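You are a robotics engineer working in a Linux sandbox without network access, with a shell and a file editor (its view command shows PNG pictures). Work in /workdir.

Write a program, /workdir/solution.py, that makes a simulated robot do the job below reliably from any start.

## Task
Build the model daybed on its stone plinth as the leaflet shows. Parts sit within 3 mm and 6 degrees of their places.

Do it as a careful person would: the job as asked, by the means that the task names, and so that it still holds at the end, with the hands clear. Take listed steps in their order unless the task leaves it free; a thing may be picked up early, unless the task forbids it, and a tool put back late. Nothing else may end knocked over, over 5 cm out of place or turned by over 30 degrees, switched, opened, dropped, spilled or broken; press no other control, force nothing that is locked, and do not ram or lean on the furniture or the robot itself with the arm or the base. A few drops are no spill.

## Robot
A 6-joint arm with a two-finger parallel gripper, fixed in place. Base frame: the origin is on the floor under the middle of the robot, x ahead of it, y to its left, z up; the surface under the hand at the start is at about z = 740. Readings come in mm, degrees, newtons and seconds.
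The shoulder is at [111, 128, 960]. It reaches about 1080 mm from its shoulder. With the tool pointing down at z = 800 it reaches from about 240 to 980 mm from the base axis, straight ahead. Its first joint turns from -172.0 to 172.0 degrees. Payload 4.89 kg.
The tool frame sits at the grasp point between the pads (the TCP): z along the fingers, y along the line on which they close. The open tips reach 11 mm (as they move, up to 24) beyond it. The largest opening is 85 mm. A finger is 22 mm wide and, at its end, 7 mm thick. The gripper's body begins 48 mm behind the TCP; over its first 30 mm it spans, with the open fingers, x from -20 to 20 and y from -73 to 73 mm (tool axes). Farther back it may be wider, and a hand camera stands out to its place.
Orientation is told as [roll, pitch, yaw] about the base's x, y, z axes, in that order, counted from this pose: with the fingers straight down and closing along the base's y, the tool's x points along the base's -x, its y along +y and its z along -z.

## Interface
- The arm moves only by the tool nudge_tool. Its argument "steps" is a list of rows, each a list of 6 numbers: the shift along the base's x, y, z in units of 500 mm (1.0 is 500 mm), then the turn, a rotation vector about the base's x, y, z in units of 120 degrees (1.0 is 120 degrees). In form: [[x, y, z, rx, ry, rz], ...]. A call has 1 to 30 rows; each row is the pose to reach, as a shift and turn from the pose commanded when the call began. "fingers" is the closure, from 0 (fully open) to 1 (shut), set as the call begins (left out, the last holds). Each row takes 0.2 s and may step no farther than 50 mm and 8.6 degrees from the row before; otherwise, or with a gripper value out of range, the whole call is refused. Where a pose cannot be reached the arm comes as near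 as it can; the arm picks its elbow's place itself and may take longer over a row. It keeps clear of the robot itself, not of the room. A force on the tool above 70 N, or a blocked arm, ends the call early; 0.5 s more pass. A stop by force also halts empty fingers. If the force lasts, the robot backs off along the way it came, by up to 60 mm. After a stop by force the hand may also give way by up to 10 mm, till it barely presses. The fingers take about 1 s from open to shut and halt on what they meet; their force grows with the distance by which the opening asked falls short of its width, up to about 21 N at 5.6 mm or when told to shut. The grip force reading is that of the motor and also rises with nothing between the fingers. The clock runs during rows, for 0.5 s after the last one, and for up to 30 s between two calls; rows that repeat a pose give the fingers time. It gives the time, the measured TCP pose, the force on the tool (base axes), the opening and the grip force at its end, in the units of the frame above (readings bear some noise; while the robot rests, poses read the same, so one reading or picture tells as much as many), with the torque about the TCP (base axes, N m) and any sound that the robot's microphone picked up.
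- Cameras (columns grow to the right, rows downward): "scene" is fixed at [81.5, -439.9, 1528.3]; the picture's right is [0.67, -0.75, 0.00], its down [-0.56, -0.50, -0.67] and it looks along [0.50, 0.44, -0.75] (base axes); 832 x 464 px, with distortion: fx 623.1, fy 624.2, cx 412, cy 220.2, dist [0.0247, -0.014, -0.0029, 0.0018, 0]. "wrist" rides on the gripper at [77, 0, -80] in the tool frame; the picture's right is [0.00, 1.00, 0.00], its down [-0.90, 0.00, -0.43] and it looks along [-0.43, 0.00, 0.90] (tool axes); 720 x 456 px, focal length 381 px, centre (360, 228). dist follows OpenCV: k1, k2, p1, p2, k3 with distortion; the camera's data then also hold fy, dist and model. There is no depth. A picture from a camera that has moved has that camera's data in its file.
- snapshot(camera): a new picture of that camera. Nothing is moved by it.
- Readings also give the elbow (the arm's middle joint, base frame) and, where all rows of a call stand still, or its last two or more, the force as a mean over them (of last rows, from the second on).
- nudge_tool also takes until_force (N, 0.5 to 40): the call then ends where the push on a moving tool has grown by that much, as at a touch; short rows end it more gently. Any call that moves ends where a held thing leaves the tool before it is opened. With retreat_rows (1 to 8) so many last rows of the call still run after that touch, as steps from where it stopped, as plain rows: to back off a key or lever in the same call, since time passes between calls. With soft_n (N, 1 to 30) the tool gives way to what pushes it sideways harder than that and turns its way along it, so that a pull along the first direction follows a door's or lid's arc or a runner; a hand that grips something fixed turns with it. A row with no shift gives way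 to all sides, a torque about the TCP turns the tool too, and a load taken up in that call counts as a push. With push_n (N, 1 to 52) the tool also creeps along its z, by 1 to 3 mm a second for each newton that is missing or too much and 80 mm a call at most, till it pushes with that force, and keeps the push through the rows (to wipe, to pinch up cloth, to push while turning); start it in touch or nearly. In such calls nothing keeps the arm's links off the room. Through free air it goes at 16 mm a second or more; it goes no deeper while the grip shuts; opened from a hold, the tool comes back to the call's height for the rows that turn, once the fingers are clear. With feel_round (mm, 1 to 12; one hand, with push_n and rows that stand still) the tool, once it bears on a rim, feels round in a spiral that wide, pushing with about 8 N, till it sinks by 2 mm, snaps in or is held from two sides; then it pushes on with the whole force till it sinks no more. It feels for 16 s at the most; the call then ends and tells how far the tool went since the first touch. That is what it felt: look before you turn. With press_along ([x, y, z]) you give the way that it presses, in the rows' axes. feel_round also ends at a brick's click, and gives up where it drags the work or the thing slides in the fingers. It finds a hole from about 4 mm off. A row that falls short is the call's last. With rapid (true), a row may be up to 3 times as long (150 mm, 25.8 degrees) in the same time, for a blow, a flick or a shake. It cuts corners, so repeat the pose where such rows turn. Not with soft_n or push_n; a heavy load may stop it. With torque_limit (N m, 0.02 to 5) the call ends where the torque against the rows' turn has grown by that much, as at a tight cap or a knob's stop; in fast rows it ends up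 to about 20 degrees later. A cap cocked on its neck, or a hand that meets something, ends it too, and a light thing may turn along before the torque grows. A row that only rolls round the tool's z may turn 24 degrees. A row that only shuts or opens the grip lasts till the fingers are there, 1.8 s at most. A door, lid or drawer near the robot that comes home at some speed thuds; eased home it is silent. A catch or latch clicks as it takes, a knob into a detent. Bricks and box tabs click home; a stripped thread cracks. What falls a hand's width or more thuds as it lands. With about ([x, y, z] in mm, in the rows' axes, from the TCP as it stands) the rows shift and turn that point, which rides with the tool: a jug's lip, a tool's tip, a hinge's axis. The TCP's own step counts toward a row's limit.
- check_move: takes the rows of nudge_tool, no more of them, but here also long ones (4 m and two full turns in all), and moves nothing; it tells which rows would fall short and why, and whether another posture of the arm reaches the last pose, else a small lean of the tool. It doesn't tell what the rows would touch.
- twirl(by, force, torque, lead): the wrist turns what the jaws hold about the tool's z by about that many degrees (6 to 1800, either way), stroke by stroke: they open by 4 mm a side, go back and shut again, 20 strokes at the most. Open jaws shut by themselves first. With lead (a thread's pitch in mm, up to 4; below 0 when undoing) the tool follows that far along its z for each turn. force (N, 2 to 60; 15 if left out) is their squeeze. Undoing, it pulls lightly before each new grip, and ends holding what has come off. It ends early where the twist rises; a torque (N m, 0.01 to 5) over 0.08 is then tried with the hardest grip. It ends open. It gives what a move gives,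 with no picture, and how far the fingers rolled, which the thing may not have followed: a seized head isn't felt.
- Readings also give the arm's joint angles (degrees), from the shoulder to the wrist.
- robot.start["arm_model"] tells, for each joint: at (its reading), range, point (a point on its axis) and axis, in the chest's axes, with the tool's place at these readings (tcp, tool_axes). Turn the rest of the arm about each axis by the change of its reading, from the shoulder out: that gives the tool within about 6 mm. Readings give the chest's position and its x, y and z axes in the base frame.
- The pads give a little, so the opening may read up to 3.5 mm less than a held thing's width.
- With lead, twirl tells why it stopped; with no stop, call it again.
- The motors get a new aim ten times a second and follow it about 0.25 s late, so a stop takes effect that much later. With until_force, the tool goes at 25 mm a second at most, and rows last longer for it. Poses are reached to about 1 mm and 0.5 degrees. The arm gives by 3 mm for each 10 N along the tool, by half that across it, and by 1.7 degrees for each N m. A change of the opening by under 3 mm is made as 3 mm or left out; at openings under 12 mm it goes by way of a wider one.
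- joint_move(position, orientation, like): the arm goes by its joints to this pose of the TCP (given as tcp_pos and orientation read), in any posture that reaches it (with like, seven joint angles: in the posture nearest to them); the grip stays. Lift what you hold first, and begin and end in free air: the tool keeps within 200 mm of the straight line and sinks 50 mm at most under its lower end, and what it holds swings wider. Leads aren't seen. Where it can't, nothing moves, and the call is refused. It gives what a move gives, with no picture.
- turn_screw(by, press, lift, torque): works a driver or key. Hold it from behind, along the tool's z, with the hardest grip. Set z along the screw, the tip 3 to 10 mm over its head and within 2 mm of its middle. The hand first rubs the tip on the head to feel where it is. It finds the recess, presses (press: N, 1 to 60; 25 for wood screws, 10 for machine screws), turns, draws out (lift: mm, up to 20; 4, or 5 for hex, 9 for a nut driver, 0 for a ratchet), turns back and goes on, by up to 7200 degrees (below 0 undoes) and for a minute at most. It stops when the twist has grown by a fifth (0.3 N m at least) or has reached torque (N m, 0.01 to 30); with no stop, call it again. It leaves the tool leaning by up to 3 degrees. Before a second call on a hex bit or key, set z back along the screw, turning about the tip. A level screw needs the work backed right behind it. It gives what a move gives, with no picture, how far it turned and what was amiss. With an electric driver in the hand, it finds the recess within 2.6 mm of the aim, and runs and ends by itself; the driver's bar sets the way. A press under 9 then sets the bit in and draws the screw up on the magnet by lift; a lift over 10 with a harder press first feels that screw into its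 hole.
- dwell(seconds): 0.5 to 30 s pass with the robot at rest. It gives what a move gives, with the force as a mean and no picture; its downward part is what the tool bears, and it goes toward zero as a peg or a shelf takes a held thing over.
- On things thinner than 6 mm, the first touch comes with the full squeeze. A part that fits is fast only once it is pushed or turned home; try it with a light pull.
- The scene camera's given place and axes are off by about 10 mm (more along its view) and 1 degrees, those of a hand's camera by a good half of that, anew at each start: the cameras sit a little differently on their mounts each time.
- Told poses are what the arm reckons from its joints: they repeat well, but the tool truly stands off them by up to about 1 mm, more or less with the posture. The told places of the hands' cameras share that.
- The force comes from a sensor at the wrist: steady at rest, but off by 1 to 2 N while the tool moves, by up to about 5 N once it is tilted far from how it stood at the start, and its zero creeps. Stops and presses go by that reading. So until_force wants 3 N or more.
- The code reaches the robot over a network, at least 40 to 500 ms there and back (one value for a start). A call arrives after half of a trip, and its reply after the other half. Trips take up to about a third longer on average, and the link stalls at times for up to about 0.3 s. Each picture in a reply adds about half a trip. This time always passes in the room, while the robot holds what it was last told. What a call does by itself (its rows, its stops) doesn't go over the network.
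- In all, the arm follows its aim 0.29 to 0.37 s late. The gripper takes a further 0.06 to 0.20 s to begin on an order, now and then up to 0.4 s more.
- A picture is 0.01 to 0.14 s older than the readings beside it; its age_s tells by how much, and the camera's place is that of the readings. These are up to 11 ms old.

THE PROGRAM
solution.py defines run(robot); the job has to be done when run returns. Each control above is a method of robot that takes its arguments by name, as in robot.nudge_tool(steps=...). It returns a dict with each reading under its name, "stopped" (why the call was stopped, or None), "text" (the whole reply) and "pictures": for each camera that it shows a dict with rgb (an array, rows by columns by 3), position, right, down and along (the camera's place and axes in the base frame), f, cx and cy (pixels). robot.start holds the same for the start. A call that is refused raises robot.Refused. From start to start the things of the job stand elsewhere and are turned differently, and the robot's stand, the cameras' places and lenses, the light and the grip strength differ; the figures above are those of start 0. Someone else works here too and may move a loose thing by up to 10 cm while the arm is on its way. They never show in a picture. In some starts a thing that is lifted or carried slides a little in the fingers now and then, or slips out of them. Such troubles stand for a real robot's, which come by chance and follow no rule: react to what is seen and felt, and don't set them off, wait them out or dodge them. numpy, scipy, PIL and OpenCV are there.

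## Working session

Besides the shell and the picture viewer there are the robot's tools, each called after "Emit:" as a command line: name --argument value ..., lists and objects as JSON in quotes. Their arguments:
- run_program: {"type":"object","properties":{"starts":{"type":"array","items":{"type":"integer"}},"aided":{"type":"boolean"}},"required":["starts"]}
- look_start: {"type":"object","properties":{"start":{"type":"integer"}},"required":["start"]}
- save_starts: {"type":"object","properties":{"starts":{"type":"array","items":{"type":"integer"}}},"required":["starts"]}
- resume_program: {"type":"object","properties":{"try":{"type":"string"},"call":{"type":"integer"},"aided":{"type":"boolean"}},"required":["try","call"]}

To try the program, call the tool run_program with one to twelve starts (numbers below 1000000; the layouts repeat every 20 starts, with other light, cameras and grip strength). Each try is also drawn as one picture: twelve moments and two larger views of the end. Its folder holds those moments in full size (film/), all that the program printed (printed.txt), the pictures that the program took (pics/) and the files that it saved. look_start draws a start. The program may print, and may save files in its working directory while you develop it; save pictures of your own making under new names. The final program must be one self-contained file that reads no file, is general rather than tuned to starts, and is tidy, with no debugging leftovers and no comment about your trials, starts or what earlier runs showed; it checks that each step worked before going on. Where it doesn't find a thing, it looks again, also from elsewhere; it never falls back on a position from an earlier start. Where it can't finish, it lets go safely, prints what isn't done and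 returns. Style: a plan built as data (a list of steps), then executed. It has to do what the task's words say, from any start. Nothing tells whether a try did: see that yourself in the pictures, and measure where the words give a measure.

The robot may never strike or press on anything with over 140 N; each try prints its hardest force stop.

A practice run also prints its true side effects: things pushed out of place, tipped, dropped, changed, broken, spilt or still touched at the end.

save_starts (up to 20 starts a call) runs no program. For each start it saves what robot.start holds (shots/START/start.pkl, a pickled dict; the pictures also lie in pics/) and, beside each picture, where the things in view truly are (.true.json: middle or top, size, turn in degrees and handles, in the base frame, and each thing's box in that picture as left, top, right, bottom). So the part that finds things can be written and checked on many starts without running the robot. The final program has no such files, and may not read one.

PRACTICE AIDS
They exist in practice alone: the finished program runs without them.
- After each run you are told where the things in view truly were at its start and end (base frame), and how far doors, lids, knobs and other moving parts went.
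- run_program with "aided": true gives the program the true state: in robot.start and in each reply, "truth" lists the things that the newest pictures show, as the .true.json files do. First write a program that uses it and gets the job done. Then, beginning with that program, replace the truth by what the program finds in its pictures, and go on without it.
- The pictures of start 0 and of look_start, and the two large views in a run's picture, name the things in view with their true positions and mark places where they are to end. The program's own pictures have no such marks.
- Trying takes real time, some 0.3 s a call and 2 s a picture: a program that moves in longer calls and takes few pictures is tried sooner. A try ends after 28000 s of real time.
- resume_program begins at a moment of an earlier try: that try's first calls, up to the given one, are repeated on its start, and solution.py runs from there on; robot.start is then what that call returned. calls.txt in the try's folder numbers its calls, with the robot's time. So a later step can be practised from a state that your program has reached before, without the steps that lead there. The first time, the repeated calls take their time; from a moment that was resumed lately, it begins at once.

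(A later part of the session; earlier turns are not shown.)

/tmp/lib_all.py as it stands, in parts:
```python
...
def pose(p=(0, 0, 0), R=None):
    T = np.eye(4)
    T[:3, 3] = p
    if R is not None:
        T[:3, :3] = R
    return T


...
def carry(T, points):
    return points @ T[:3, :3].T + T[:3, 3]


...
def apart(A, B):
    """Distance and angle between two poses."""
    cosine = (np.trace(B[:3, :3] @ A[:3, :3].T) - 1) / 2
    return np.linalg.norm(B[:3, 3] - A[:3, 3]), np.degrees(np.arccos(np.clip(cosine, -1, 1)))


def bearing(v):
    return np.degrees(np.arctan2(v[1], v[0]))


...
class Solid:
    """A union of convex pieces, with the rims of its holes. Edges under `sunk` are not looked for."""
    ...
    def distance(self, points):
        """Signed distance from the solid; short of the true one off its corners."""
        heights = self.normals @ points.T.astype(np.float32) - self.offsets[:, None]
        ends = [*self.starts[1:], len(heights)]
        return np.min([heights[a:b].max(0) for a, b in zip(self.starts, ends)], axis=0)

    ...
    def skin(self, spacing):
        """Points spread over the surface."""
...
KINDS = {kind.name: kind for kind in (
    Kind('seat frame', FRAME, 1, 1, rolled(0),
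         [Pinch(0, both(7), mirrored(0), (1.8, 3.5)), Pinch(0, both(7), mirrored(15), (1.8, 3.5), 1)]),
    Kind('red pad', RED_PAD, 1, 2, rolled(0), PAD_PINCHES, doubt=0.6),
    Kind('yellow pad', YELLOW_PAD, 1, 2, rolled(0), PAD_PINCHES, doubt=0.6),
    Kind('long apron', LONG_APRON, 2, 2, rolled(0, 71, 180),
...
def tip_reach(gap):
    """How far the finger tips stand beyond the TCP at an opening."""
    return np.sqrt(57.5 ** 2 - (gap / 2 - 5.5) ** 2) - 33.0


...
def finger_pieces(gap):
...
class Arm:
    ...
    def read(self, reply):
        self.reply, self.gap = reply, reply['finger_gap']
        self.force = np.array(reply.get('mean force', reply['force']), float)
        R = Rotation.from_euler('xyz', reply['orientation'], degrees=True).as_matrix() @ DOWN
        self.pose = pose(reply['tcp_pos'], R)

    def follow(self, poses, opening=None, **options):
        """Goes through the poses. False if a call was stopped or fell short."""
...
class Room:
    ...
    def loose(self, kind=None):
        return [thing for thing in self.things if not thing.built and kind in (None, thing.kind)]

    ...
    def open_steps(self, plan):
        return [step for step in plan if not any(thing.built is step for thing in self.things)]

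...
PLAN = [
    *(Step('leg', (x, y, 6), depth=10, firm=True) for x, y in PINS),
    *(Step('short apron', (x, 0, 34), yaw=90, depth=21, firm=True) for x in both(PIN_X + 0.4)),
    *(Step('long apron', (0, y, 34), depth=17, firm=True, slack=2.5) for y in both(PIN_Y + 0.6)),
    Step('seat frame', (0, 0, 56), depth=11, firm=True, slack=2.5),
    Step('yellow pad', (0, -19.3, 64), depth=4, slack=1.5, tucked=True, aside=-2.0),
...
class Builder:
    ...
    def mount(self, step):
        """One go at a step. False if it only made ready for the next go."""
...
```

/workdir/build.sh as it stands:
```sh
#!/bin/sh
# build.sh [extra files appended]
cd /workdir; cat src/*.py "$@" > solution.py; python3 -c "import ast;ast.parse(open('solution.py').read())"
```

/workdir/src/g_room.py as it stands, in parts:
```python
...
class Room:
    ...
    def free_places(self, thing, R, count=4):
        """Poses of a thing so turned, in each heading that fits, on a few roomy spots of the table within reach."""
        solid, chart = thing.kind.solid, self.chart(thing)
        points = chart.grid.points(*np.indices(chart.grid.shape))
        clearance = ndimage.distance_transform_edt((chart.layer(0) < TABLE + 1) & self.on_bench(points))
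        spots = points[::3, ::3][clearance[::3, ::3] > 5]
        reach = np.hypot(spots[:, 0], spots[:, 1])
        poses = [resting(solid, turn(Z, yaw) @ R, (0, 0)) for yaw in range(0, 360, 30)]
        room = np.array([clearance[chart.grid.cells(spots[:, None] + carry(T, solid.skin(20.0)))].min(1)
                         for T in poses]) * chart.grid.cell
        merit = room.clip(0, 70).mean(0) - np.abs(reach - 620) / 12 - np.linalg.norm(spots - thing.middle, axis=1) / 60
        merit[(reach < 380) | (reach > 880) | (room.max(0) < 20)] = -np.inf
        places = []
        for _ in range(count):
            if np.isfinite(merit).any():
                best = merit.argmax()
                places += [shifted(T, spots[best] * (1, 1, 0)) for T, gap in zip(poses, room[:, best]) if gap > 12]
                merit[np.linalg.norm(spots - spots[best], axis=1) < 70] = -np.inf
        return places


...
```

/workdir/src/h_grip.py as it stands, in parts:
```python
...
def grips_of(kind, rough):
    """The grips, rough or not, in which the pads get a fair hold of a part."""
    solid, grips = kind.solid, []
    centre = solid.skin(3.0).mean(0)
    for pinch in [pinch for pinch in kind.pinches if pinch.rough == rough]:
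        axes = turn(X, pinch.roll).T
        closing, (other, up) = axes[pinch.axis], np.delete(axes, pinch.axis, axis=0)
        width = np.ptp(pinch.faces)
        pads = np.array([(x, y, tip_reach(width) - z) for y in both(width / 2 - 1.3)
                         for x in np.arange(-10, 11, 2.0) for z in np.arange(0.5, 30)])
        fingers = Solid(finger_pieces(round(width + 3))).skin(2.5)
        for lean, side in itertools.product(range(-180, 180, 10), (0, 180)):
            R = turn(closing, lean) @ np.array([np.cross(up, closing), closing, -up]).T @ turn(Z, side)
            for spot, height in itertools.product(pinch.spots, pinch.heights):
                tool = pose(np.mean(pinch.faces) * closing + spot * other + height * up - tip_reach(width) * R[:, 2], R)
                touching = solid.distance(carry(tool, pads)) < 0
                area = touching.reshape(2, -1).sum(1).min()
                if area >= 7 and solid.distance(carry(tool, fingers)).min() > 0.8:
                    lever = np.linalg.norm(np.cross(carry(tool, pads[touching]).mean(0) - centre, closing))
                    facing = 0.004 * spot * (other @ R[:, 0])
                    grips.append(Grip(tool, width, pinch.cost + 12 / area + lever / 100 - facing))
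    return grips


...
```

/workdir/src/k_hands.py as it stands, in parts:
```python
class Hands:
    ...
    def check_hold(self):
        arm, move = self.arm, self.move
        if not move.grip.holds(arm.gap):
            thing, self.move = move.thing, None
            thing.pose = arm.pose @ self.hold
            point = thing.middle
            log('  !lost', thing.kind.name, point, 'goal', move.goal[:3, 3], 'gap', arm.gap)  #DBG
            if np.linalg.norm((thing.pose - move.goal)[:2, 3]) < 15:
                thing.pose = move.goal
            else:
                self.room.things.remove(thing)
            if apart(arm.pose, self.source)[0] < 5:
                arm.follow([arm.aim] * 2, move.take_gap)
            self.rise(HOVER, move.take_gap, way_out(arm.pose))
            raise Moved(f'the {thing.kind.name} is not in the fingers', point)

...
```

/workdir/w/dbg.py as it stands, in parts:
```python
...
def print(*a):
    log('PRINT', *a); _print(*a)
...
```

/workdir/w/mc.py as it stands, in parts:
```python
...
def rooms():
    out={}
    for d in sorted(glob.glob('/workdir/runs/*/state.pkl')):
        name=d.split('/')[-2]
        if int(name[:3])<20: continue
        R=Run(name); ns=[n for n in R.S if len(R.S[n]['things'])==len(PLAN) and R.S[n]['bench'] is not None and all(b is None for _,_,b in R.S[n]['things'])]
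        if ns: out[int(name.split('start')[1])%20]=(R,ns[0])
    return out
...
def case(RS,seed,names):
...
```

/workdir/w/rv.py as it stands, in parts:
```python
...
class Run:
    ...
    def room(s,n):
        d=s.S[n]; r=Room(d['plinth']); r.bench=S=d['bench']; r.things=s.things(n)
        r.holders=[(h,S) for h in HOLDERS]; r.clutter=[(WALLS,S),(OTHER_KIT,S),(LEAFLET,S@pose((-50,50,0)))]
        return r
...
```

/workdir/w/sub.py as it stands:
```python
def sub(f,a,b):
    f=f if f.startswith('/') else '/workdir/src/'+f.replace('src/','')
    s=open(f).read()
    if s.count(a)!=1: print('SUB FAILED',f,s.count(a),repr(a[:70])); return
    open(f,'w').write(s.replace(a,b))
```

View /workdir/w/a.png

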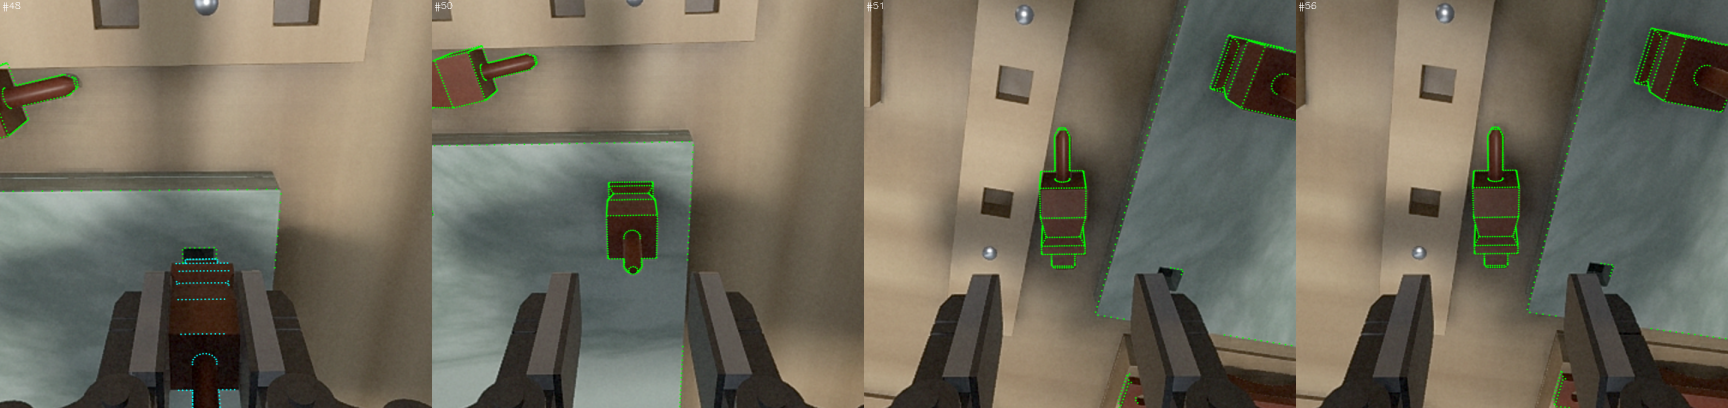

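```bash
cd /workdir && cat w/mc.py | head -70; python3 - <<'E'
exec(open('/workdir/w/dev.py').read())
for k in KINDS.values(): print(k.name,len(grips_of(k,False)),len(grips_of(k,True)))
E
python3 - <<'E'
import sys; sys.path.insert(0,'w')
from sub import sub
sub('src/h_grip.py','''                area = touching.reshape(2, -1).sum(1).min()
                if area >= 7 and solid.distance(carry(tool, fingers)).min() > 0.8:
''','''                area, deep = (part.reshape(2, -1).sum(1).min() for part in (touching, touching & behind_tips))
                if area >= 7 and deep >= 2 and solid.distance(carry(tool, fingers)).min() > 0.8:
''')
sub('src/h_grip.py','''        fingers = Solid(finger_pieces(round(width + 3))).skin(2.5)
''','''        behind_tips = pads[:, 2] < tip_reach(width) - 2
        fingers = Solid(finger_pieces(round(width + 3))).skin(2.5)
''')
sub('src/k_hands.py','''            if apart(arm.pose, self.source)[0] < 5:
                arm.follow([arm.aim] * 2, move.take_gap)
''','''            if apart(arm.pose, self.source)[0] < 5:
                move.grip.cost += 1
                arm.follow([arm.aim] * 2, move.take_gap)
''')
E
python3 - <<'E'
exec(open('/workdir/w/dev.py').read())
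for k in KINDS.values(): print(k.name,len(grips_of(k,False)),len(grips_of(k,True)))
E
```

```text
# mc.py seed minutes [kinds]: drops with perfect eyes and hands through the real Builder.mount
import sys; A=sys.argv[1:]; sys.argv=sys.argv[:1]
exec(open('/workdir/w/rv.py').read().split("if __name__")[0])
exec("def settle"+open('/workdir/w/t18.py').read().split("def settle")[1].split("def scene")[0])
from types import SimpleNamespace as NS
log=lambda *a:None; describe=lambda m:''
_print=print
def rooms():
    out={}
    for d in sorted(glob.glob('/workdir/runs/*/state.pkl')):
        name=d.split('/')[-2]
        if int(name[:3])<20: continue
        R=Run(name); ns=[n for n in R.S if len(R.S[n]['things'])==len(PLAN) and R.S[n]['bench'] is not None and all(b is None for _,_,b in R.S[n]['things'])]
        if ns: out[int(name.split('start')[1])%20]=(R,ns[0])
    return out
class MH:
    def __init__(s,b,rng): s.b,s.rng,s.move,s.trace=b,rng,None,[]
    def take(s,m): s.m=m; m.thing.built=None
    def put_in(s,step): s.m.thing.pose,s.m.thing.built=s.m.goal,step; s.trace.append('M%.0f'%s.m.cost)
    def shove(s,th,a,b,there): th.pose=there; s.trace.append('shove')
    def set_down(s,goal,gap):
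        m,room=s.m,s.b.room; th=m.thing; k=th.kind; th.pose=m.goal; tag='e' if m.grip.edgy else 'p'
        for T,rest in (room.bench@np.array(p) for p in k.perches):
            if np.allclose(T,m.goal): th.pose=rest; tag='L'; break
        else:
            if k.name=='long apron' and abs(slope(m.goal[:3,2])-119)<3: th.pose=resting(k.solid,turn(Z,bearing(m.goal[:3,0]))@turn(X,71*np.sign(m.goal[2,1])),th.middle)
            elif m.grip.edgy or not any(np.allclose(m.goal[2,:3],R[2],atol=1e-3) for R in k.parks): th.pose=settle(k,room.close_up(th.middle,th),th.middle,m.goal[:3,:3],s.rng)
        s.trace.append(f'{tag}:{k.name.split()[0][:5]}{slope(th.pose[:3,2]):.0f}')
def case(RS,seed,names):
    rng=np.random.default_rng(seed); L=list(RS)[rng.integers(len(RS))]; R,n=RS[L]; room=R.room(n)
    room.clutter[2]=(LEAFLET,room.bench@pose((0,40,0)))
    tr=truth_of(L)[0]
    if abs(wrapped(bearing(room.plinth[:3,0])-tr['yaw']))>90: room.plinth=room.plinth@pose(R=turn(Z,180))
    kin=Kinematics(pickle.load(open(f'/workdir/shots/{L}/start.pkl','rb')))
    steps=[s for s in PLAN if not names or s.name in names]; step=steps[rng.integers(len(steps))]; k=step.kind
    for s in PLAN[:PLAN.index(step)]:
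        ts=room.loose(s.kind); t=ts[rng.integers(len(ts))]; t.pose,t.built=room.plinth@s.seat,s
    ts=room.loose(k); th=ts[rng.integers(len(ts))]; mode=rng.choice(['lift','lift','way','way','model'])
    goal=(room.plinth@step.seat)[:3,3]
    if mode=='lift': p=th.middle+rng.normal(size=3)*18; yaw=bearing(th.pose[:3,0])+rng.normal()*12
    elif mode=='way': t=rng.uniform(0.1,0.9); p=th.middle*(1-t)+t*goal+rng.normal(size=3)*25; yaw=rng.uniform(0,360)
    else: p=goal+rng.normal(size=3)*20; yaw=bearing((room.plinth@step.seat)[:3,0])+rng.normal()*20
    sd=80 if k.rail or 'apron' in k.name or k.name in('leg','low table') else 12
    Rr=turn(Z,yaw)@turn(Y if k.name=='leg' else X,rng.normal()*sd)
    th.pose=settle(k,room.close_up(p,th),p,Rr,rng)
    b=Builder.__new__(Builder); b.room,b.cleared=room,set(); b.arm=NS(kin=kin,robot=NS(Refused=KeyboardInterrupt))
    b.eyes=NS(hunt=lambda k:None,look_again=lambda *a:None); b.hands=MH(b,rng); b.inspect=lambda t:None
    return L,mode,step,th,b
if __name__=='__main__':
    RS=rooms(); t00=time.time(); seed=int(A[0])
    while time.time()-t00<60*float(A[1]):
        seed+=1; L,mode,step,th,b=case(RS,seed,A[2:]); room=b.room; P=th.pose; t0=time.time(); ok=False
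        F=room.plinth if room.on_plinth(th) else room.bench; loc=inverse(F)@P; where='plinth' if F is room.plinth else 'bench'
        try:
            for i in range(14):
                todo=[s for s in room.open_steps(PLAN) if s.kind is step.kind]
                if not todo: ok=True; break
                b.mount(todo[0])
        except Trouble as e: b.hands.trace.append('TROUBLE')
        print('ok  ' if ok else 'FAIL',seed,'L',L,step.name,mode,where,carry(loc,th.kind.solid.middle).round(),'yaw',round(bearing(loc[:3,0])),'up',P[2,:3].round(1),' '.join(b.hands.trace),'%.0fs'%(time.time()-t0),flush=True)
seat frame 256 0
red pad 912 0
yellow pad 912 0
long apron 772 712
backrest 720 1408
low table 564 1674
short apron 940 1762
armrest 1440 1496
bolster 864 2008
cushion 820 2624
leg 2840 0
seat frame 250 0
red pad 908 0
yellow pad 908 0
long apron 772 686
backrest 720 1380
low table 564 1674
short apron 940 1646
armrest 1440 1430
bolster 864 1956
cushion 768 2500
leg 2776 0
```

```bash
cd /workdir && export OMP_NUM_THREADS=1 OPENBLAS_NUM_THREADS=1 && (python3 w/mc.py 20000 8 > w/mc0.txt 2>&1 &  python3 w/mc.py 30000 8 > w/mc1.txt 2>&1; wait); cat w/mc0.txt w/mc1.txt | cut -c1-4 | sort | uniq -c; grep -hv '^ok' w/mc0.txt w/mc1.txt | cut -c1-200
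```

```text
      3 FAIL
    551 ok  
FAIL 20164 L 13 leg lift bench [ 312. -400.    9.] yaw -134 up [ 1. -0.  0.] p:leg90 e:leg90 p:leg90 e:leg90 p:leg90 e:leg90 e:leg90 p:leg90 e:leg90 p:leg90 e:leg90 e:leg90 e:leg90 e:leg90 25s
FAIL 20189 L 7 leg way bench [150. -16.  10.] yaw 5 up [ 0.  1. -0.] e:leg90 e:leg90 e:leg90 e:leg90 e:leg90 e:leg90 e:leg90 e:leg90 e:leg90 e:leg90 e:leg90 e:leg90 e:leg90 e:leg90 26s
FAIL 30262 L 17 armrest model plinth [-124.   -7.   34.] yaw 92 up [ 0.  -0.3 -1. ] TROUBLE 2s
```

```bash
cd /workdir && cat > w/t28.py <<'E'
import sys; sys.argv=sys.argv[:1]
exec(open('/workdir/w/mc.py').read().split("if __name__=='__main__':\n    RS")[0])
exec("def describe"+open('/workdir/w/dbg.py').read().split("def describe")[1].split("_read,")[0])
log=lambda *a:print(*a)
RS=rooms()
for seed in (20189,20164):
    L,mode,step,th,b=case(RS,seed,[]); room=b.room
    print(seed,L,step.name,step.place,th.middle,len(room.loose(step.kind)))
    for i in range(5):
        todo=[s for s in room.open_steps(PLAN) if s.kind is step.kind]
        if not todo: break
        b.mount(todo[0]); print('   ->',th.middle,th.pose[2,:3],bearing(th.pose[:3,2]))
E
python3 w/t28.py; sed -n '/^def settle/,/^def scene/p' w/t18.py
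```

```text
20189 7 leg (104.0, 45.0, 6) [ 545.3  -711.08  749.01] 1
STEP leg (104.0, 45.0, 6) None
  park leg from [ 545. -711.  749.] cost 4.9 w52 tip[-9, 1, 35] tilt 10/48 gaps 70/64 drop 0
   -> [   6.03 -638.89  749.01] [0. 1. 0.] -113.98516793679813
STEP leg (104.0, 45.0, 6) None
  park leg from [   6. -639.  749.] cost 4.9 w19 tip[0, 6, 6] tilt 22/39 gaps 37/31 drop 0
   -> [  -5.85 -639.28  749.02] [ 0.  1. -0.] -110.03766435115084
STEP leg (104.0, 45.0, 6) None
  park leg from [  -6. -639.  749.] cost 5.2 w34 tip[-1, 2, 24] tilt 20/45 gaps 52/46 drop 0
   -> [  -6.42 -639.01  749.01] [ 0.  1. -0.] -107.49101487372263
STEP leg (104.0, 45.0, 6) None
  park leg from [  -6. -639.  749.] cost 5.2 w34 tip[-1, 2, 24] tilt 20/45 gaps 52/46 drop 0
   -> [ -83.15 -625.54  749.02] [-0.  1. -0.] -135.93641024071948
STEP leg (104.0, 45.0, 6) None
  park leg from [ -83. -626.  749.] cost 5.5 w34 tip[-7, 0, 32] tilt 40/40 gaps 52/46 drop 0
   -> [  -5.5  -554.96  749.02] [-0.  1. -0.] -165.88034298750006
20164 13 leg (104.0, 45.0, 6) [ 160.08 -553.85  749.01] 1
STEP leg (104.0, 45.0, 6) None
  park leg from [ 160. -554.  749.] cost 3.2 w18 tip[4, 0, 19] tilt 20/38 gaps 30/30 drop 0
   -> [  -3.1  -554.9   749.02] [ 1. -0. -0.] -179.23296139921595
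STEP leg (104.0, 45.0, 6) None
  park leg from [  -3. -555.  749.] cost 4.4 w18 tip[-4, 0, 29] tilt 20/55 gaps 36/30 drop 0
   -> [   2.75 -547.04  749.02] [ 1. -0.  0.] 160.21316595717425
STEP leg (104.0, 45.0, 6) None
  park leg from [   3. -547.  749.] cost 3.0 w18 tip[-4, 0, 19] tilt 10/45 gaps 36/30 drop 0
   -> [ -10.31 -627.1   749.03] [1. 0. 0.] -166.95893405984356
STEP leg (104.0, 45.0, 6) None
  park leg from [ -10. -627.  749.] cost 9.8 w21 tip[0, 1, 9] tilt 20/60 gaps 39/33 drop 5
   -> [  -2.38 -547.76  749.02] [ 1. -0. -0.] 165.19456638634597
STEP leg (104.0, 45.0, 6) None
  park leg from [  -2. -548.  749.] cost 4.7 w18 tip[-4, 0, 24] tilt 20/55 gaps 36/30 drop 0
   -> [  -9.06 -631.75  749.03] [ 1. -0.  0.] -146.37739632493356
def settle(k,relief,p,R,rng):
    skin=k.solid.skin(2.0); com=skin.mean(0); skin=skin-com
    def h(R,p): 
        P=skin@R.T+p; return -relief.over(P,0).min()
    p=np.array([p[0],p[1],0.]); best=h(R,p)
    for i in range(500):
        s=6*(1-i/520); v=rng.normal(size=3)*np.radians(s)*(1,1,0.1); R2=rotation(v)@R; p2=p+np.r_[np.cross(v,Z)[:2]*8,0]+np.r_[rng.normal(size=2)*0.3,0]
        z=h(R2,p2)
        if z<best: best,R,p=z,R2,p2
    return pose(p+best*Z-R@com,R)
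def scene(st,name):
```

```bash
cd /workdir && python3 - <<'E'
import sys; sys.path.insert(0,'w')
from sub import sub
sub('src/g_room.py','''        merit[(reach < 380) | (reach > 880) | (room.max(0) < 20)] = -np.inf
''','''        merit[(reach < 380) | (reach > 880) | (np.abs(bearing(spots.T)) > 76) | (room.max(0) < 20)] = -np.inf
''')
E
python3 w/t28.py; export OMP_NUM_THREADS=1 OPENBLAS_NUM_THREADS=1 && (python3 w/mc.py 40000 8 > w/mc0.txt 2>&1 &  python3 w/mc.py 50000 8 > w/mc1.txt 2>&1; wait); cat w/mc0.txt w/mc1.txt | cut -c1-4 | sort | uniq -c; grep -hv '^ok' w/mc0.txt w/mc1.txt | cut -c1-200
```

```text
20189 7 leg (104.0, 45.0, 6) [ 545.3  -711.08  749.01] 1
STEP leg (104.0, 45.0, 6) None
  park leg from [ 545. -711.  749.] cost 4.9 w52 tip[-9, 1, 35] tilt 10/48 gaps 70/64 drop 0
   -> [ 550.76 -193.95  749.02] [-0.  1.  0.] 145.29146498730051
STEP leg (104.0, 45.0, 6) None
  park leg from [ 551. -194.  749.] cost 5.3 w18 tip[0, 0, 19] tilt 40/50 gaps 36/30 drop 0
   -> [ 504.  -192.   770.5] [0. 0. 1.] 0.0
STEP leg (104.0, 45.0, 6) from [ 504. -192.  770.] cost 0.1 w18 tip[4, 0, 19] tilt 0/0 gaps 36/30 drop 0.0
   -> [ 465.74 -566.51  776.07] [0. 0. 1.] 0.0
20164 13 leg (104.0, 45.0, 6) [ 160.08 -553.85  749.01] 1
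STEP leg (104.0, 45.0, 6) None
  park leg from [ 160. -554.  749.] cost 3.2 w18 tip[4, 0, 19] tilt 20/38 gaps 30/30 drop 0
   -> [ 515.91 -227.2   749.06] [ 1. -0.  0.] -29.347439912761917
STEP leg (104.0, 45.0, 6) None
  park leg from [ 516. -227.  749.] cost 5.3 w18 tip[0, 0, 24] tilt 40/50 gaps 36/30 drop 0
   -> [612.  -84.  770.5] [0. 0. 1.] 0.0
STEP leg (104.0, 45.0, 6) from [612. -84. 770.] cost 0.1 w18 tip[4, 0, 19] tilt 0/0 gaps 36/30 drop 0.0
   -> [ 546.12 -344.37  776.47] [0. 0. 1.] 0.0
      4 FAIL
    545 ok  
FAIL 40009 L 13 bolster way bench [201.   1.  11.] yaw 95 up [-0.  1. -0.] TROUBLE 7s
FAIL 40127 L 17 cushion way bench [ 159. -229.   15.] yaw 142 up [-0.4 -0.3  0.9] p:cushi0 M0 TROUBLE 3s
FAIL 50144 L 8 red pad lift bench [-425. -207.    6.] yaw -95 up [ 0. -0.  1.] TROUBLE 2s
FAIL 50173 L 4 red pad lift bench [-438. -246.    6.] yaw -87 up [-0.  0.  1.] TROUBLE 2s
```

```bash
cd /workdir && ./build.sh w/dbg.py
```

```text
(no output)
```

Emit:
run_program --starts '[111,119,105,120,121,122,123,124]'

```text
start 111: the program ran to its end; ended at 754 s after 465 calls; force stops 0; side effects: none; picture: runs/032_start111/film.png
truly, at the start (base frame, mm): stone plinth middle [663.0, 35.0, 748.0], turned 17.0 degrees; model leg middle [864.0, -127.0, 770.0], turned -71.0 degrees; model leg middle [812.0, -228.0, 770.0], turned -146.0 degrees; model leg middle [994.0, -231.0, 770.0], turned -110.0 degrees; model leg middle [541.0, -136.0, 770.0], turned -103.0 degrees; short apron middle [872.0, -299.0, 751.0], turned -149.0 degrees; long apron middle [850.0, 33.0, 756.0], turned -90.0 degrees; short apron middle [1069.0, -281.0, 751.0], turned 7.0 degrees; long apron middle [900.0, 33.0, 756.0], turned -90.0 degrees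; seat frame middle [751.0, 256.0, 746.0], turned -6.0 degrees; yellow model pad middle [721.0, 366.0, 746.0], turned 0.0 degrees; red model pad middle [668.0, 427.0, 746.0], turned -1.0 degrees; model backrest middle [955.0, 33.0, 764.0], turned -90.0 degrees; model armrest middle [705.0, -216.0, 760.0], turned 0.0 degrees; model armrest middle [705.0, -262.0, 760.0], turned 0.0 degrees; model bolster middle [597.0, -193.0, 747.0], turned 3.0 degrees
truly, at the end (base frame, mm): stone plinth middle [663.0, 35.0, 748.0], turned 17.0 degrees; model leg middle [776.0, 22.0, 776.0], turned -73.0 degrees; model leg middle [551.0, 48.0, 776.0], turned 17.0 degrees; model leg middle [577.0, -38.0, 776.0], turned -163.0 degrees; short apron middle [564.0, 5.0, 785.0], turned -73.0 degrees; long apron middle [677.0, -8.0, 785.0], turned 17.0 degrees; seat frame middle [664.0, 35.0, 802.0], turned 17.0 degrees; yellow model pad middle [670.0, 16.0, 810.0], turned 17.0 degrees; red model pad middle [659.0, 52.0, 810.0], turned 17.0 degrees; model backrest middle [651.0, 80.0, 820.0], turned -163.0 degrees; model armrest middle [564.0, -1.0, 816.0], turned 107.0 degrees; model armrest middle [767.0, 61.0, 816.0], turned 107.0 degrees; model bolster middle [581.0, 10.0, 823.0], turned 17.0 degrees; model cushion middle [714.0, 49.0, 823.0], turned 108.0 degrees; model bolster middle [747.0, 59.0, 823.0], turned 17.0 degrees; model cushion middle [617.0, 19.0, 823.0], turned 17.0 degrees

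start 119: the program ran to its end; ended at 793 s after 484 calls; force stops 0; side effects: none; picture: runs/032_start119/film.png
truly, at the start (base frame, mm): stone plinth middle [628.0, 35.0, 748.0], turned -90.0 degrees; model leg middle [524.0, 99.0, 770.0], turned 155.0 degrees; model leg middle [684.0, -232.0, 770.0], turned -123.0 degrees; model leg middle [508.0, -297.0, 770.0], turned 20.0 degrees; model leg middle [512.0, -83.0, 770.0], turned -43.0 degrees; short apron middle [682.0, -345.0, 751.0], turned -6.0 degrees; long apron middle [750.0, 33.0, 756.0], turned -90.0 degrees; short apron middle [865.0, -192.0, 761.0], turned -90.0 degrees; long apron middle [800.0, 33.0, 756.0], turned -90.0 degrees; seat frame middle [555.0, 302.0, 746.0], turned 176.0 degrees; yellow model pad middle [797.0, 284.0, 746.0], turned 116.0 degrees; red model pad middle [610.0, 428.0, 746.0], turned 11.0 degrees; model backrest middle [855.0, 33.0, 764.0], turned -90.0 degrees; model armrest middle [605.0, -216.0, 760.0], turned 0.0 degrees; model armrest middle [605.0, -262.0, 760.0], turned 0.0 degrees; model bolster middle [881.0, -324.0, 747.0], turned -112.0 degrees
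truly, at the end (base frame, mm): stone plinth middle [628.0, 35.0, 748.0], turned -90.0 degrees; model leg middle [584.0, -69.0, 776.0], turned -90.0 degrees; model leg middle [674.0, -69.0, 776.0], turned -180.0 degrees; model leg middle [583.0, 139.0, 776.0], turned -179.0 degrees; short apron middle [629.0, -70.0, 785.0], turned 0.0 degrees; seat frame middle [628.0, 35.0, 802.0], turned -90.0 degrees; yellow model pad middle [609.0, 34.0, 810.0], turned 90.0 degrees; red model pad middle [647.0, 34.0, 810.0], turned -90.0 degrees; model backrest middle [675.0, 35.0, 820.0], turned -89.0 degrees; model armrest middle [624.0, -71.0, 816.0], turned 0.0 degrees; model armrest middle [622.0, 141.0, 816.0], turned 0.0 degrees; model bolster middle [628.0, -51.0, 823.0], turned -89.0 degrees; model cushion middle [627.0, 85.0, 823.0], turned -180.0 degrees; model bolster middle [627.0, 121.0, 823.0], turned -90.0 degrees; model cushion middle [628.0, -16.0, 823.0], turned 90.0 degrees; model table middle [628.0, 34.0, 828.0], turned -89.0 degrees
Trying again: the long apron is not where it was
Trying again: the low table is not in the fingers

start 105: the program ran to its end; ended at 827 s after 464 calls; force stops 0; side effects: none; picture: runs/032_start105/film.png
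truly, at the start (base frame, mm): stone plinth middle [681.0, -12.0, 748.0], turned -90.0 degrees; model leg middle [580.0, -94.0, 770.0], turned 111.0 degrees; model leg middle [740.0, -400.0, 770.0], turned 18.0 degrees; model leg middle [426.0, -62.0, 770.0], turned 172.0 degrees; model leg middle [547.0, -46.0, 770.0], turned 126.0 degrees; short apron middle [647.0, -201.0, 763.0], turned -35.0 degrees; long apron middle [800.0, -17.0, 756.0], turned -90.0 degrees; short apron middle [931.0, -387.0, 751.0], turned -98.0 degrees; long apron middle [850.0, -17.0, 756.0], turned -90.0 degrees; seat frame middle [655.0, 211.0, 746.0], turned 2.0 degrees; yellow model pad middle [887.0, 263.0, 746.0], turned 165.0 degrees; red model pad middle [660.0, 355.0, 746.0], turned 19.0 degrees; model backrest middle [905.0, -17.0, 764.0], turned -90.0 degrees; model armrest middle [655.0, -266.0, 760.0], turned 0.0 degrees; model armrest middle [655.0, -312.0, 760.0], turned 0.0 degrees; model bolster middle [512.0, -136.0, 747.0], turned -151.0 degrees
truly, at the end (base frame, mm): stone plinth middle [681.0, -12.0, 748.0], turned -90.0 degrees; model leg middle [637.0, -116.0, 776.0], turned -90.0 degrees; model leg middle [727.0, -116.0, 776.0], turned 0.0 degrees; model leg middle [635.0, 92.0, 776.0], turned -90.0 degrees; short apron middle [681.0, -117.0, 785.0], turned 0.0 degrees; seat frame middle [681.0, -13.0, 802.0], turned -90.0 degrees; yellow model pad middle [662.0, -12.0, 810.0], turned -90.0 degrees; red model pad middle [700.0, -13.0, 810.0], turned -90.0 degrees; model backrest middle [728.0, -13.0, 820.0], turned 90.0 degrees; model armrest middle [675.0, 94.0, 816.0], turned 0.0 degrees; model armrest middle [676.0, -119.0, 816.0], turned 0.0 degrees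; model bolster middle [681.0, 74.0, 823.0], turned -90.0 degrees; model cushion middle [681.0, -63.0, 823.0], turned 90.0 degrees; model bolster middle [682.0, -99.0, 823.0], turned 90.0 degrees; model cushion middle [681.0, 37.0, 823.0], turned 90.0 degrees; model table middle [681.0, -13.0, 828.0], turned 91.0 degrees

start 120: the program ran to its end; ended at 933 s after 501 calls; force stops 0; side effects: none; picture: runs/032_start120/film.png
truly, at the start (base frame, mm): stone plinth middle [574.0, 81.0, 748.0], turned -91.0 degrees; model leg middle [697.0, -79.0, 770.0], turned 59.0 degrees; model leg middle [596.0, -344.0, 770.0], turned -73.0 degrees; model leg middle [818.0, -234.0, 770.0], turned -10.0 degrees; model leg middle [423.0, 185.0, 770.0], turned -143.0 degrees; short apron middle [561.0, -242.0, 751.0], turned -1.0 degrees; long apron middle [700.0, 83.0, 756.0], turned -90.0 degrees; short apron middle [815.0, -142.0, 761.0], turned -90.0 degrees; long apron middle [750.0, 83.0, 756.0], turned -90.0 degrees; seat frame middle [604.0, 306.0, 746.0], turned -5.0 degrees; yellow model pad middle [653.0, 414.0, 746.0], turned 3.0 degrees; red model pad middle [608.0, 499.0, 746.0], turned 1.0 degrees; model backrest middle [805.0, 83.0, 764.0], turned -90.0 degrees; model armrest middle [555.0, -166.0, 760.0], turned 0.0 degrees; model armrest middle [555.0, -212.0, 760.0], turned 0.0 degrees; model bolster middle [676.0, -182.0, 747.0], turned -48.0 degrees
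truly, at the end (base frame, mm): stone plinth middle [574.0, 81.0, 748.0], turned -91.0 degrees; model leg middle [531.0, 185.0, 776.0], turned 90.0 degrees; model leg middle [617.0, -24.0, 776.0], turned -91.0 degrees; model leg middle [526.0, -23.0, 776.0], turned 90.0 degrees; short apron middle [572.0, -23.0, 785.0], turned -1.0 degrees; seat frame middle [574.0, 80.0, 802.0], turned -91.0 degrees; yellow model pad middle [554.0, 80.0, 810.0], turned -91.0 degrees; red model pad middle [592.0, 80.0, 810.0], turned -91.0 degrees; model backrest middle [621.0, 80.0, 820.0], turned -91.0 degrees; model armrest middle [570.0, 187.0, 816.0], turned -1.0 degrees; model armrest middle [567.0, -26.0, 816.0], turned 0.0 degrees; model bolster middle [572.0, -6.0, 823.0], turned 90.0 degrees; model cushion middle [575.0, 130.0, 823.0], turned 178.0 degrees; model bolster middle [575.0, 167.0, 823.0], turned -90.0 degrees; model cushion middle [573.0, 32.0, 823.0], turned -180.0 degrees; model table middle [573.0, 80.0, 828.0], turned 89.0 degrees
Trying again: the seat frame is not in the fingers

start 121: the program ran to its end; ended at 834 s after 488 calls; force stops 0; side effects: none; picture: runs/032_start121/film.png
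truly, at the start (base frame, mm): stone plinth middle [596.0, 139.0, 748.0], turned 26.0 degrees; model leg middle [860.0, -20.0, 770.0], turned 58.0 degrees; model leg middle [696.0, -210.0, 770.0], turned -64.0 degrees; model leg middle [678.0, -153.0, 770.0], turned -178.0 degrees; short apron middle [916.0, -129.0, 756.0], turned -125.0 degrees; long apron middle [850.0, 183.0, 756.0], turned -90.0 degrees; short apron middle [1035.0, -145.0, 751.0], turned -68.0 degrees; long apron middle [900.0, 183.0, 756.0], turned -90.0 degrees; seat frame middle [805.0, 405.0, 746.0], turned 6.0 degrees; yellow model pad middle [847.0, 529.0, 746.0], turned 0.0 degrees; red model pad middle [745.0, 594.0, 746.0], turned 6.0 degrees; model backrest middle [955.0, 183.0, 764.0], turned -90.0 degrees; model armrest middle [705.0, -66.0, 760.0], turned 0.0 degrees; model armrest middle [705.0, -112.0, 760.0], turned 0.0 degrees; model bolster middle [934.0, -210.0, 747.0], turned -88.0 degrees; model cushion middle [792.0, -195.0, 747.0], turned -94.0 degrees
truly, at the end (base frame, mm): stone plinth middle [596.0, 139.0, 748.0], turned 26.0 degrees; model leg middle [483.0, 134.0, 776.0], turned 26.0 degrees; model leg middle [522.0, 53.0, 776.0], turned 26.0 degrees; model leg middle [709.0, 144.0, 776.0], turned -64.0 degrees; short apron middle [502.0, 94.0, 785.0], turned 116.0 degrees; long apron middle [577.0, 180.0, 785.0], turned 26.0 degrees; long apron middle [616.0, 98.0, 785.0], turned 26.0 degrees; seat frame middle [596.0, 139.0, 802.0], turned 26.0 degrees; yellow model pad middle [605.0, 122.0, 810.0], turned 26.0 degrees; red model pad middle [589.0, 155.0, 810.0], turned 26.0 degrees; model backrest middle [575.0, 181.0, 820.0], turned -154.0 degrees;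 model armrest middle [694.0, 181.0, 816.0], turned 116.0 degrees; model armrest middle [503.0, 87.0, 816.0], turned 116.0 degrees; model bolster middle [674.0, 176.0, 823.0], turned 25.0 degrees; model cushion middle [552.0, 117.0, 823.0], turned -64.0 degrees; model bolster middle [519.0, 101.0, 823.0], turned -154.0 degrees
Trying again: the low table is not in the fingers

start 122: the program ran to its end; ended at 1093 s after 604 calls; force stops 0; side effects: none; picture: runs/032_start122/film.png
truly, at the start (base frame, mm): stone plinth middle [578.0, 191.0, 748.0], turned -89.0 degrees; model leg middle [402.0, 143.0, 770.0], turned -11.0 degrees; model leg middle [447.0, 77.0, 770.0], turned -30.0 degrees; model leg middle [726.0, -188.0, 770.0], turned 161.0 degrees; model leg middle [323.0, 113.0, 770.0], turned -164.0 degrees; short apron middle [765.0, -42.0, 761.0], turned -90.0 degrees; long apron middle [700.0, 183.0, 756.0], turned -90.0 degrees; short apron middle [855.0, -92.0, 751.0], turned -88.0 degrees; long apron middle [771.0, 182.0, 753.0], turned -94.0 degrees; seat frame middle [527.0, 408.0, 746.0], turned 3.0 degrees; yellow model pad middle [643.0, 517.0, 746.0], turned -7.0 degrees; red model pad middle [567.0, 585.0, 746.0], turned 2.0 degrees; model backrest middle [805.0, 183.0, 764.0], turned -90.0 degrees; model armrest middle [555.0, -66.0, 760.0], turned 0.0 degrees; model armrest middle [555.0, -112.0, 760.0], turned 0.0 degrees; model bolster middle [666.0, -97.0, 747.0], turned -82.0 degrees
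truly, at the end (base frame, mm): stone plinth middle [578.0, 191.0, 748.0], turned -89.0 degrees; model leg middle [535.0, 86.0, 776.0], turned 91.0 degrees; model leg middle [530.0, 294.0, 776.0], turned -178.0 degrees; model leg middle [625.0, 88.0, 776.0], turned 91.0 degrees; short apron middle [581.0, 86.0, 785.0], turned -179.0 degrees; seat frame middle [578.0, 190.0, 802.0], turned -89.0 degrees; yellow model pad middle [558.0, 191.0, 810.0], turned 91.0 degrees; red model pad middle [596.0, 191.0, 810.0], turned -88.0 degrees; model backrest middle [625.0, 192.0, 820.0], turned -89.0 degrees; model armrest middle [570.0, 296.0, 816.0], turned 1.0 degrees; model armrest middle [575.0, 84.0, 816.0], turned 1.0 degrees; model bolster middle [579.0, 105.0, 823.0], turned -89.0 degrees; model cushion middle [576.0, 241.0, 823.0], turned -88.0 degrees; model bolster middle [576.0, 276.0, 823.0], turned 91.0 degrees; model cushion middle [579.0, 139.0, 823.0], turned 91.0 degrees; model table middle [578.0, 191.0, 828.0], turned -89.0 degrees
Trying again: the leg is not in the fingers
Trying again: the short apron is not in the fingers
Trying again: the short apron is not in the fingers

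start 123: the program ran to its end; ended at 877 s after 465 calls; force stops 0; side effects: none; picture: runs/032_start123/film.png
truly, at the start (base frame, mm): stone plinth middle [626.0, 185.0, 748.0], turned -92.0 degrees; model leg middle [769.0, 17.0, 770.0], turned -104.0 degrees; model leg middle [526.0, -137.0, 770.0], turned 76.0 degrees; model leg middle [724.0, -127.0, 770.0], turned 95.0 degrees; model leg middle [470.0, 140.0, 770.0], turned -146.0 degrees; short apron middle [925.0, -171.0, 751.0], turned -70.0 degrees; long apron middle [750.0, 183.0, 756.0], turned -90.0 degrees; short apron middle [838.0, -49.0, 754.0], turned -149.0 degrees; long apron middle [800.0, 183.0, 756.0], turned -90.0 degrees; seat frame middle [633.0, 412.0, 746.0], turned 3.0 degrees; yellow model pad middle [671.0, 517.0, 746.0], turned 3.0 degrees; red model pad middle [709.0, 586.0, 746.0], turned 176.0 degrees; model backrest middle [855.0, 183.0, 764.0], turned -90.0 degrees; model armrest middle [605.0, -66.0, 760.0], turned 0.0 degrees; model armrest middle [605.0, -112.0, 760.0], turned 0.0 degrees; model bolster middle [729.0, -67.0, 747.0], turned -94.0 degrees
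truly, at the end (base frame, mm): stone plinth middle [626.0, 185.0, 748.0], turned -92.0 degrees; model leg middle [668.0, 80.0, 776.0], turned 178.0 degrees; model leg middle [579.0, 83.0, 776.0], turned 88.0 degrees; model leg middle [585.0, 291.0, 776.0], turned 178.0 degrees; long apron middle [582.0, 188.0, 785.0], turned 88.0 degrees; short apron middle [623.0, 82.0, 785.0], turned 178.0 degrees; long apron middle [672.0, 185.0, 785.0], turned 88.0 degrees; seat frame middle [627.0, 186.0, 802.0], turned -92.0 degrees; yellow model pad middle [608.0, 187.0, 810.0], turned 88.0 degrees; red model pad middle [646.0, 186.0, 810.0], turned -92.0 degrees; model backrest middle [674.0, 185.0, 820.0], turned -92.0 degrees; model armrest middle [619.0, 80.0, 816.0], turned -2.0 degrees; model armrest middle [625.0, 292.0, 816.0], turned -2.0 degrees; model bolster middle [630.0, 272.0, 823.0], turned -92.0 degrees; model cushion middle [628.0, 236.0, 823.0], turned 86.0 degrees; model bolster middle [624.0, 100.0, 823.0], turned 88.0 degrees

start 124: the program ran to its end; ended at 1049 s after 520 calls; force stops 0; side effects: none; picture: runs/032_start124/film.png
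truly, at the start (base frame, mm): stone plinth middle [576.0, 97.0, 748.0], turned -91.0 degrees; model leg middle [475.0, -84.0, 770.0], turned -109.0 degrees; model leg middle [452.0, 41.0, 770.0], turned -37.0 degrees; model leg middle [781.0, -151.0, 773.0], turned -158.0 degrees; model leg middle [732.0, -94.0, 757.0], turned 2.0 degrees; short apron middle [778.0, -248.0, 749.0], turned 129.0 degrees; long apron middle [700.0, 83.0, 756.0], turned -90.0 degrees; short apron middle [876.0, -246.0, 751.0], turned -81.0 degrees; long apron middle [750.0, 83.0, 756.0], turned -90.0 degrees; seat frame middle [609.0, 314.0, 746.0], turned -1.0 degrees; yellow model pad middle [550.0, 416.0, 746.0], turned 3.0 degrees; red model pad middle [558.0, 485.0, 746.0], turned -1.0 degrees; model backrest middle [805.0, 83.0, 764.0], turned -90.0 degrees; model armrest middle [555.0, -166.0, 760.0], turned 0.0 degrees; model armrest middle [555.0, -212.0, 760.0], turned 0.0 degrees; model bolster middle [742.0, -58.0, 747.0], turned -89.0 degrees
truly, at the end (base frame, mm): stone plinth middle [576.0, 97.0, 748.0], turned -91.0 degrees; model leg middle [530.0, -6.0, 776.0], turned 179.0 degrees; model leg middle [534.0, 201.0, 776.0], turned 89.0 degrees; model leg middle [620.0, -8.0, 776.0], turned -1.0 degrees; short apron middle [575.0, -7.0, 785.0], turned -1.0 degrees; long apron middle [622.0, 96.0, 785.0], turned 89.0 degrees; long apron middle [531.0, 98.0, 785.0], turned 89.0 degrees; seat frame middle [576.0, 96.0, 802.0], turned -91.0 degrees; yellow model pad middle [557.0, 96.0, 810.0], turned -91.0 degrees; red model pad middle [595.0, 95.0, 810.0], turned 89.0 degrees; model backrest middle [624.0, 95.0, 820.0], turned 89.0 degrees; model armrest middle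 [569.0, -10.0, 816.0], turned -1.0 degrees; model armrest middle [573.0, 202.0, 816.0], turned -1.0 degrees; model bolster middle [575.0, 11.0, 823.0], turned 89.0 degrees; model cushion middle [577.0, 146.0, 823.0], turned -91.0 degrees; model bolster middle [577.0, 182.0, 823.0], turned -91.0 degrees
Trying again: the red pad is not in the fingers
```

```bash
cd /workdir && ls && cat final.sh && wc -l src/*.py
```

```text
build.sh
final.sh
pics
runs
shots
solution.py
src
start0
w
#!/bin/sh
cd /workdir; cat src/*.py | grep -v '#DBG' > solution.py
python3 - <<'P'
import re,ast
s=open('/workdir/solution.py').read()
s=re.sub(r'\n{4,}','\n\n\n',s).rstrip()+'\n'
ast.parse(s); open('/workdir/solution.py','w').write(s)
P
    94 src/a_head.py
   139 src/b_solid.py
   206 src/c_parts.py
   322 src/d_vision.py
   151 src/e_arm.py
   406 src/f_find.py
   138 src/g_room.py
   237 src/h_grip.py
    58 src/i_plan.py
   224 src/j_eyes.py
   286 src/k_hands.py
   163 src/l_job.py
  2424 total
```

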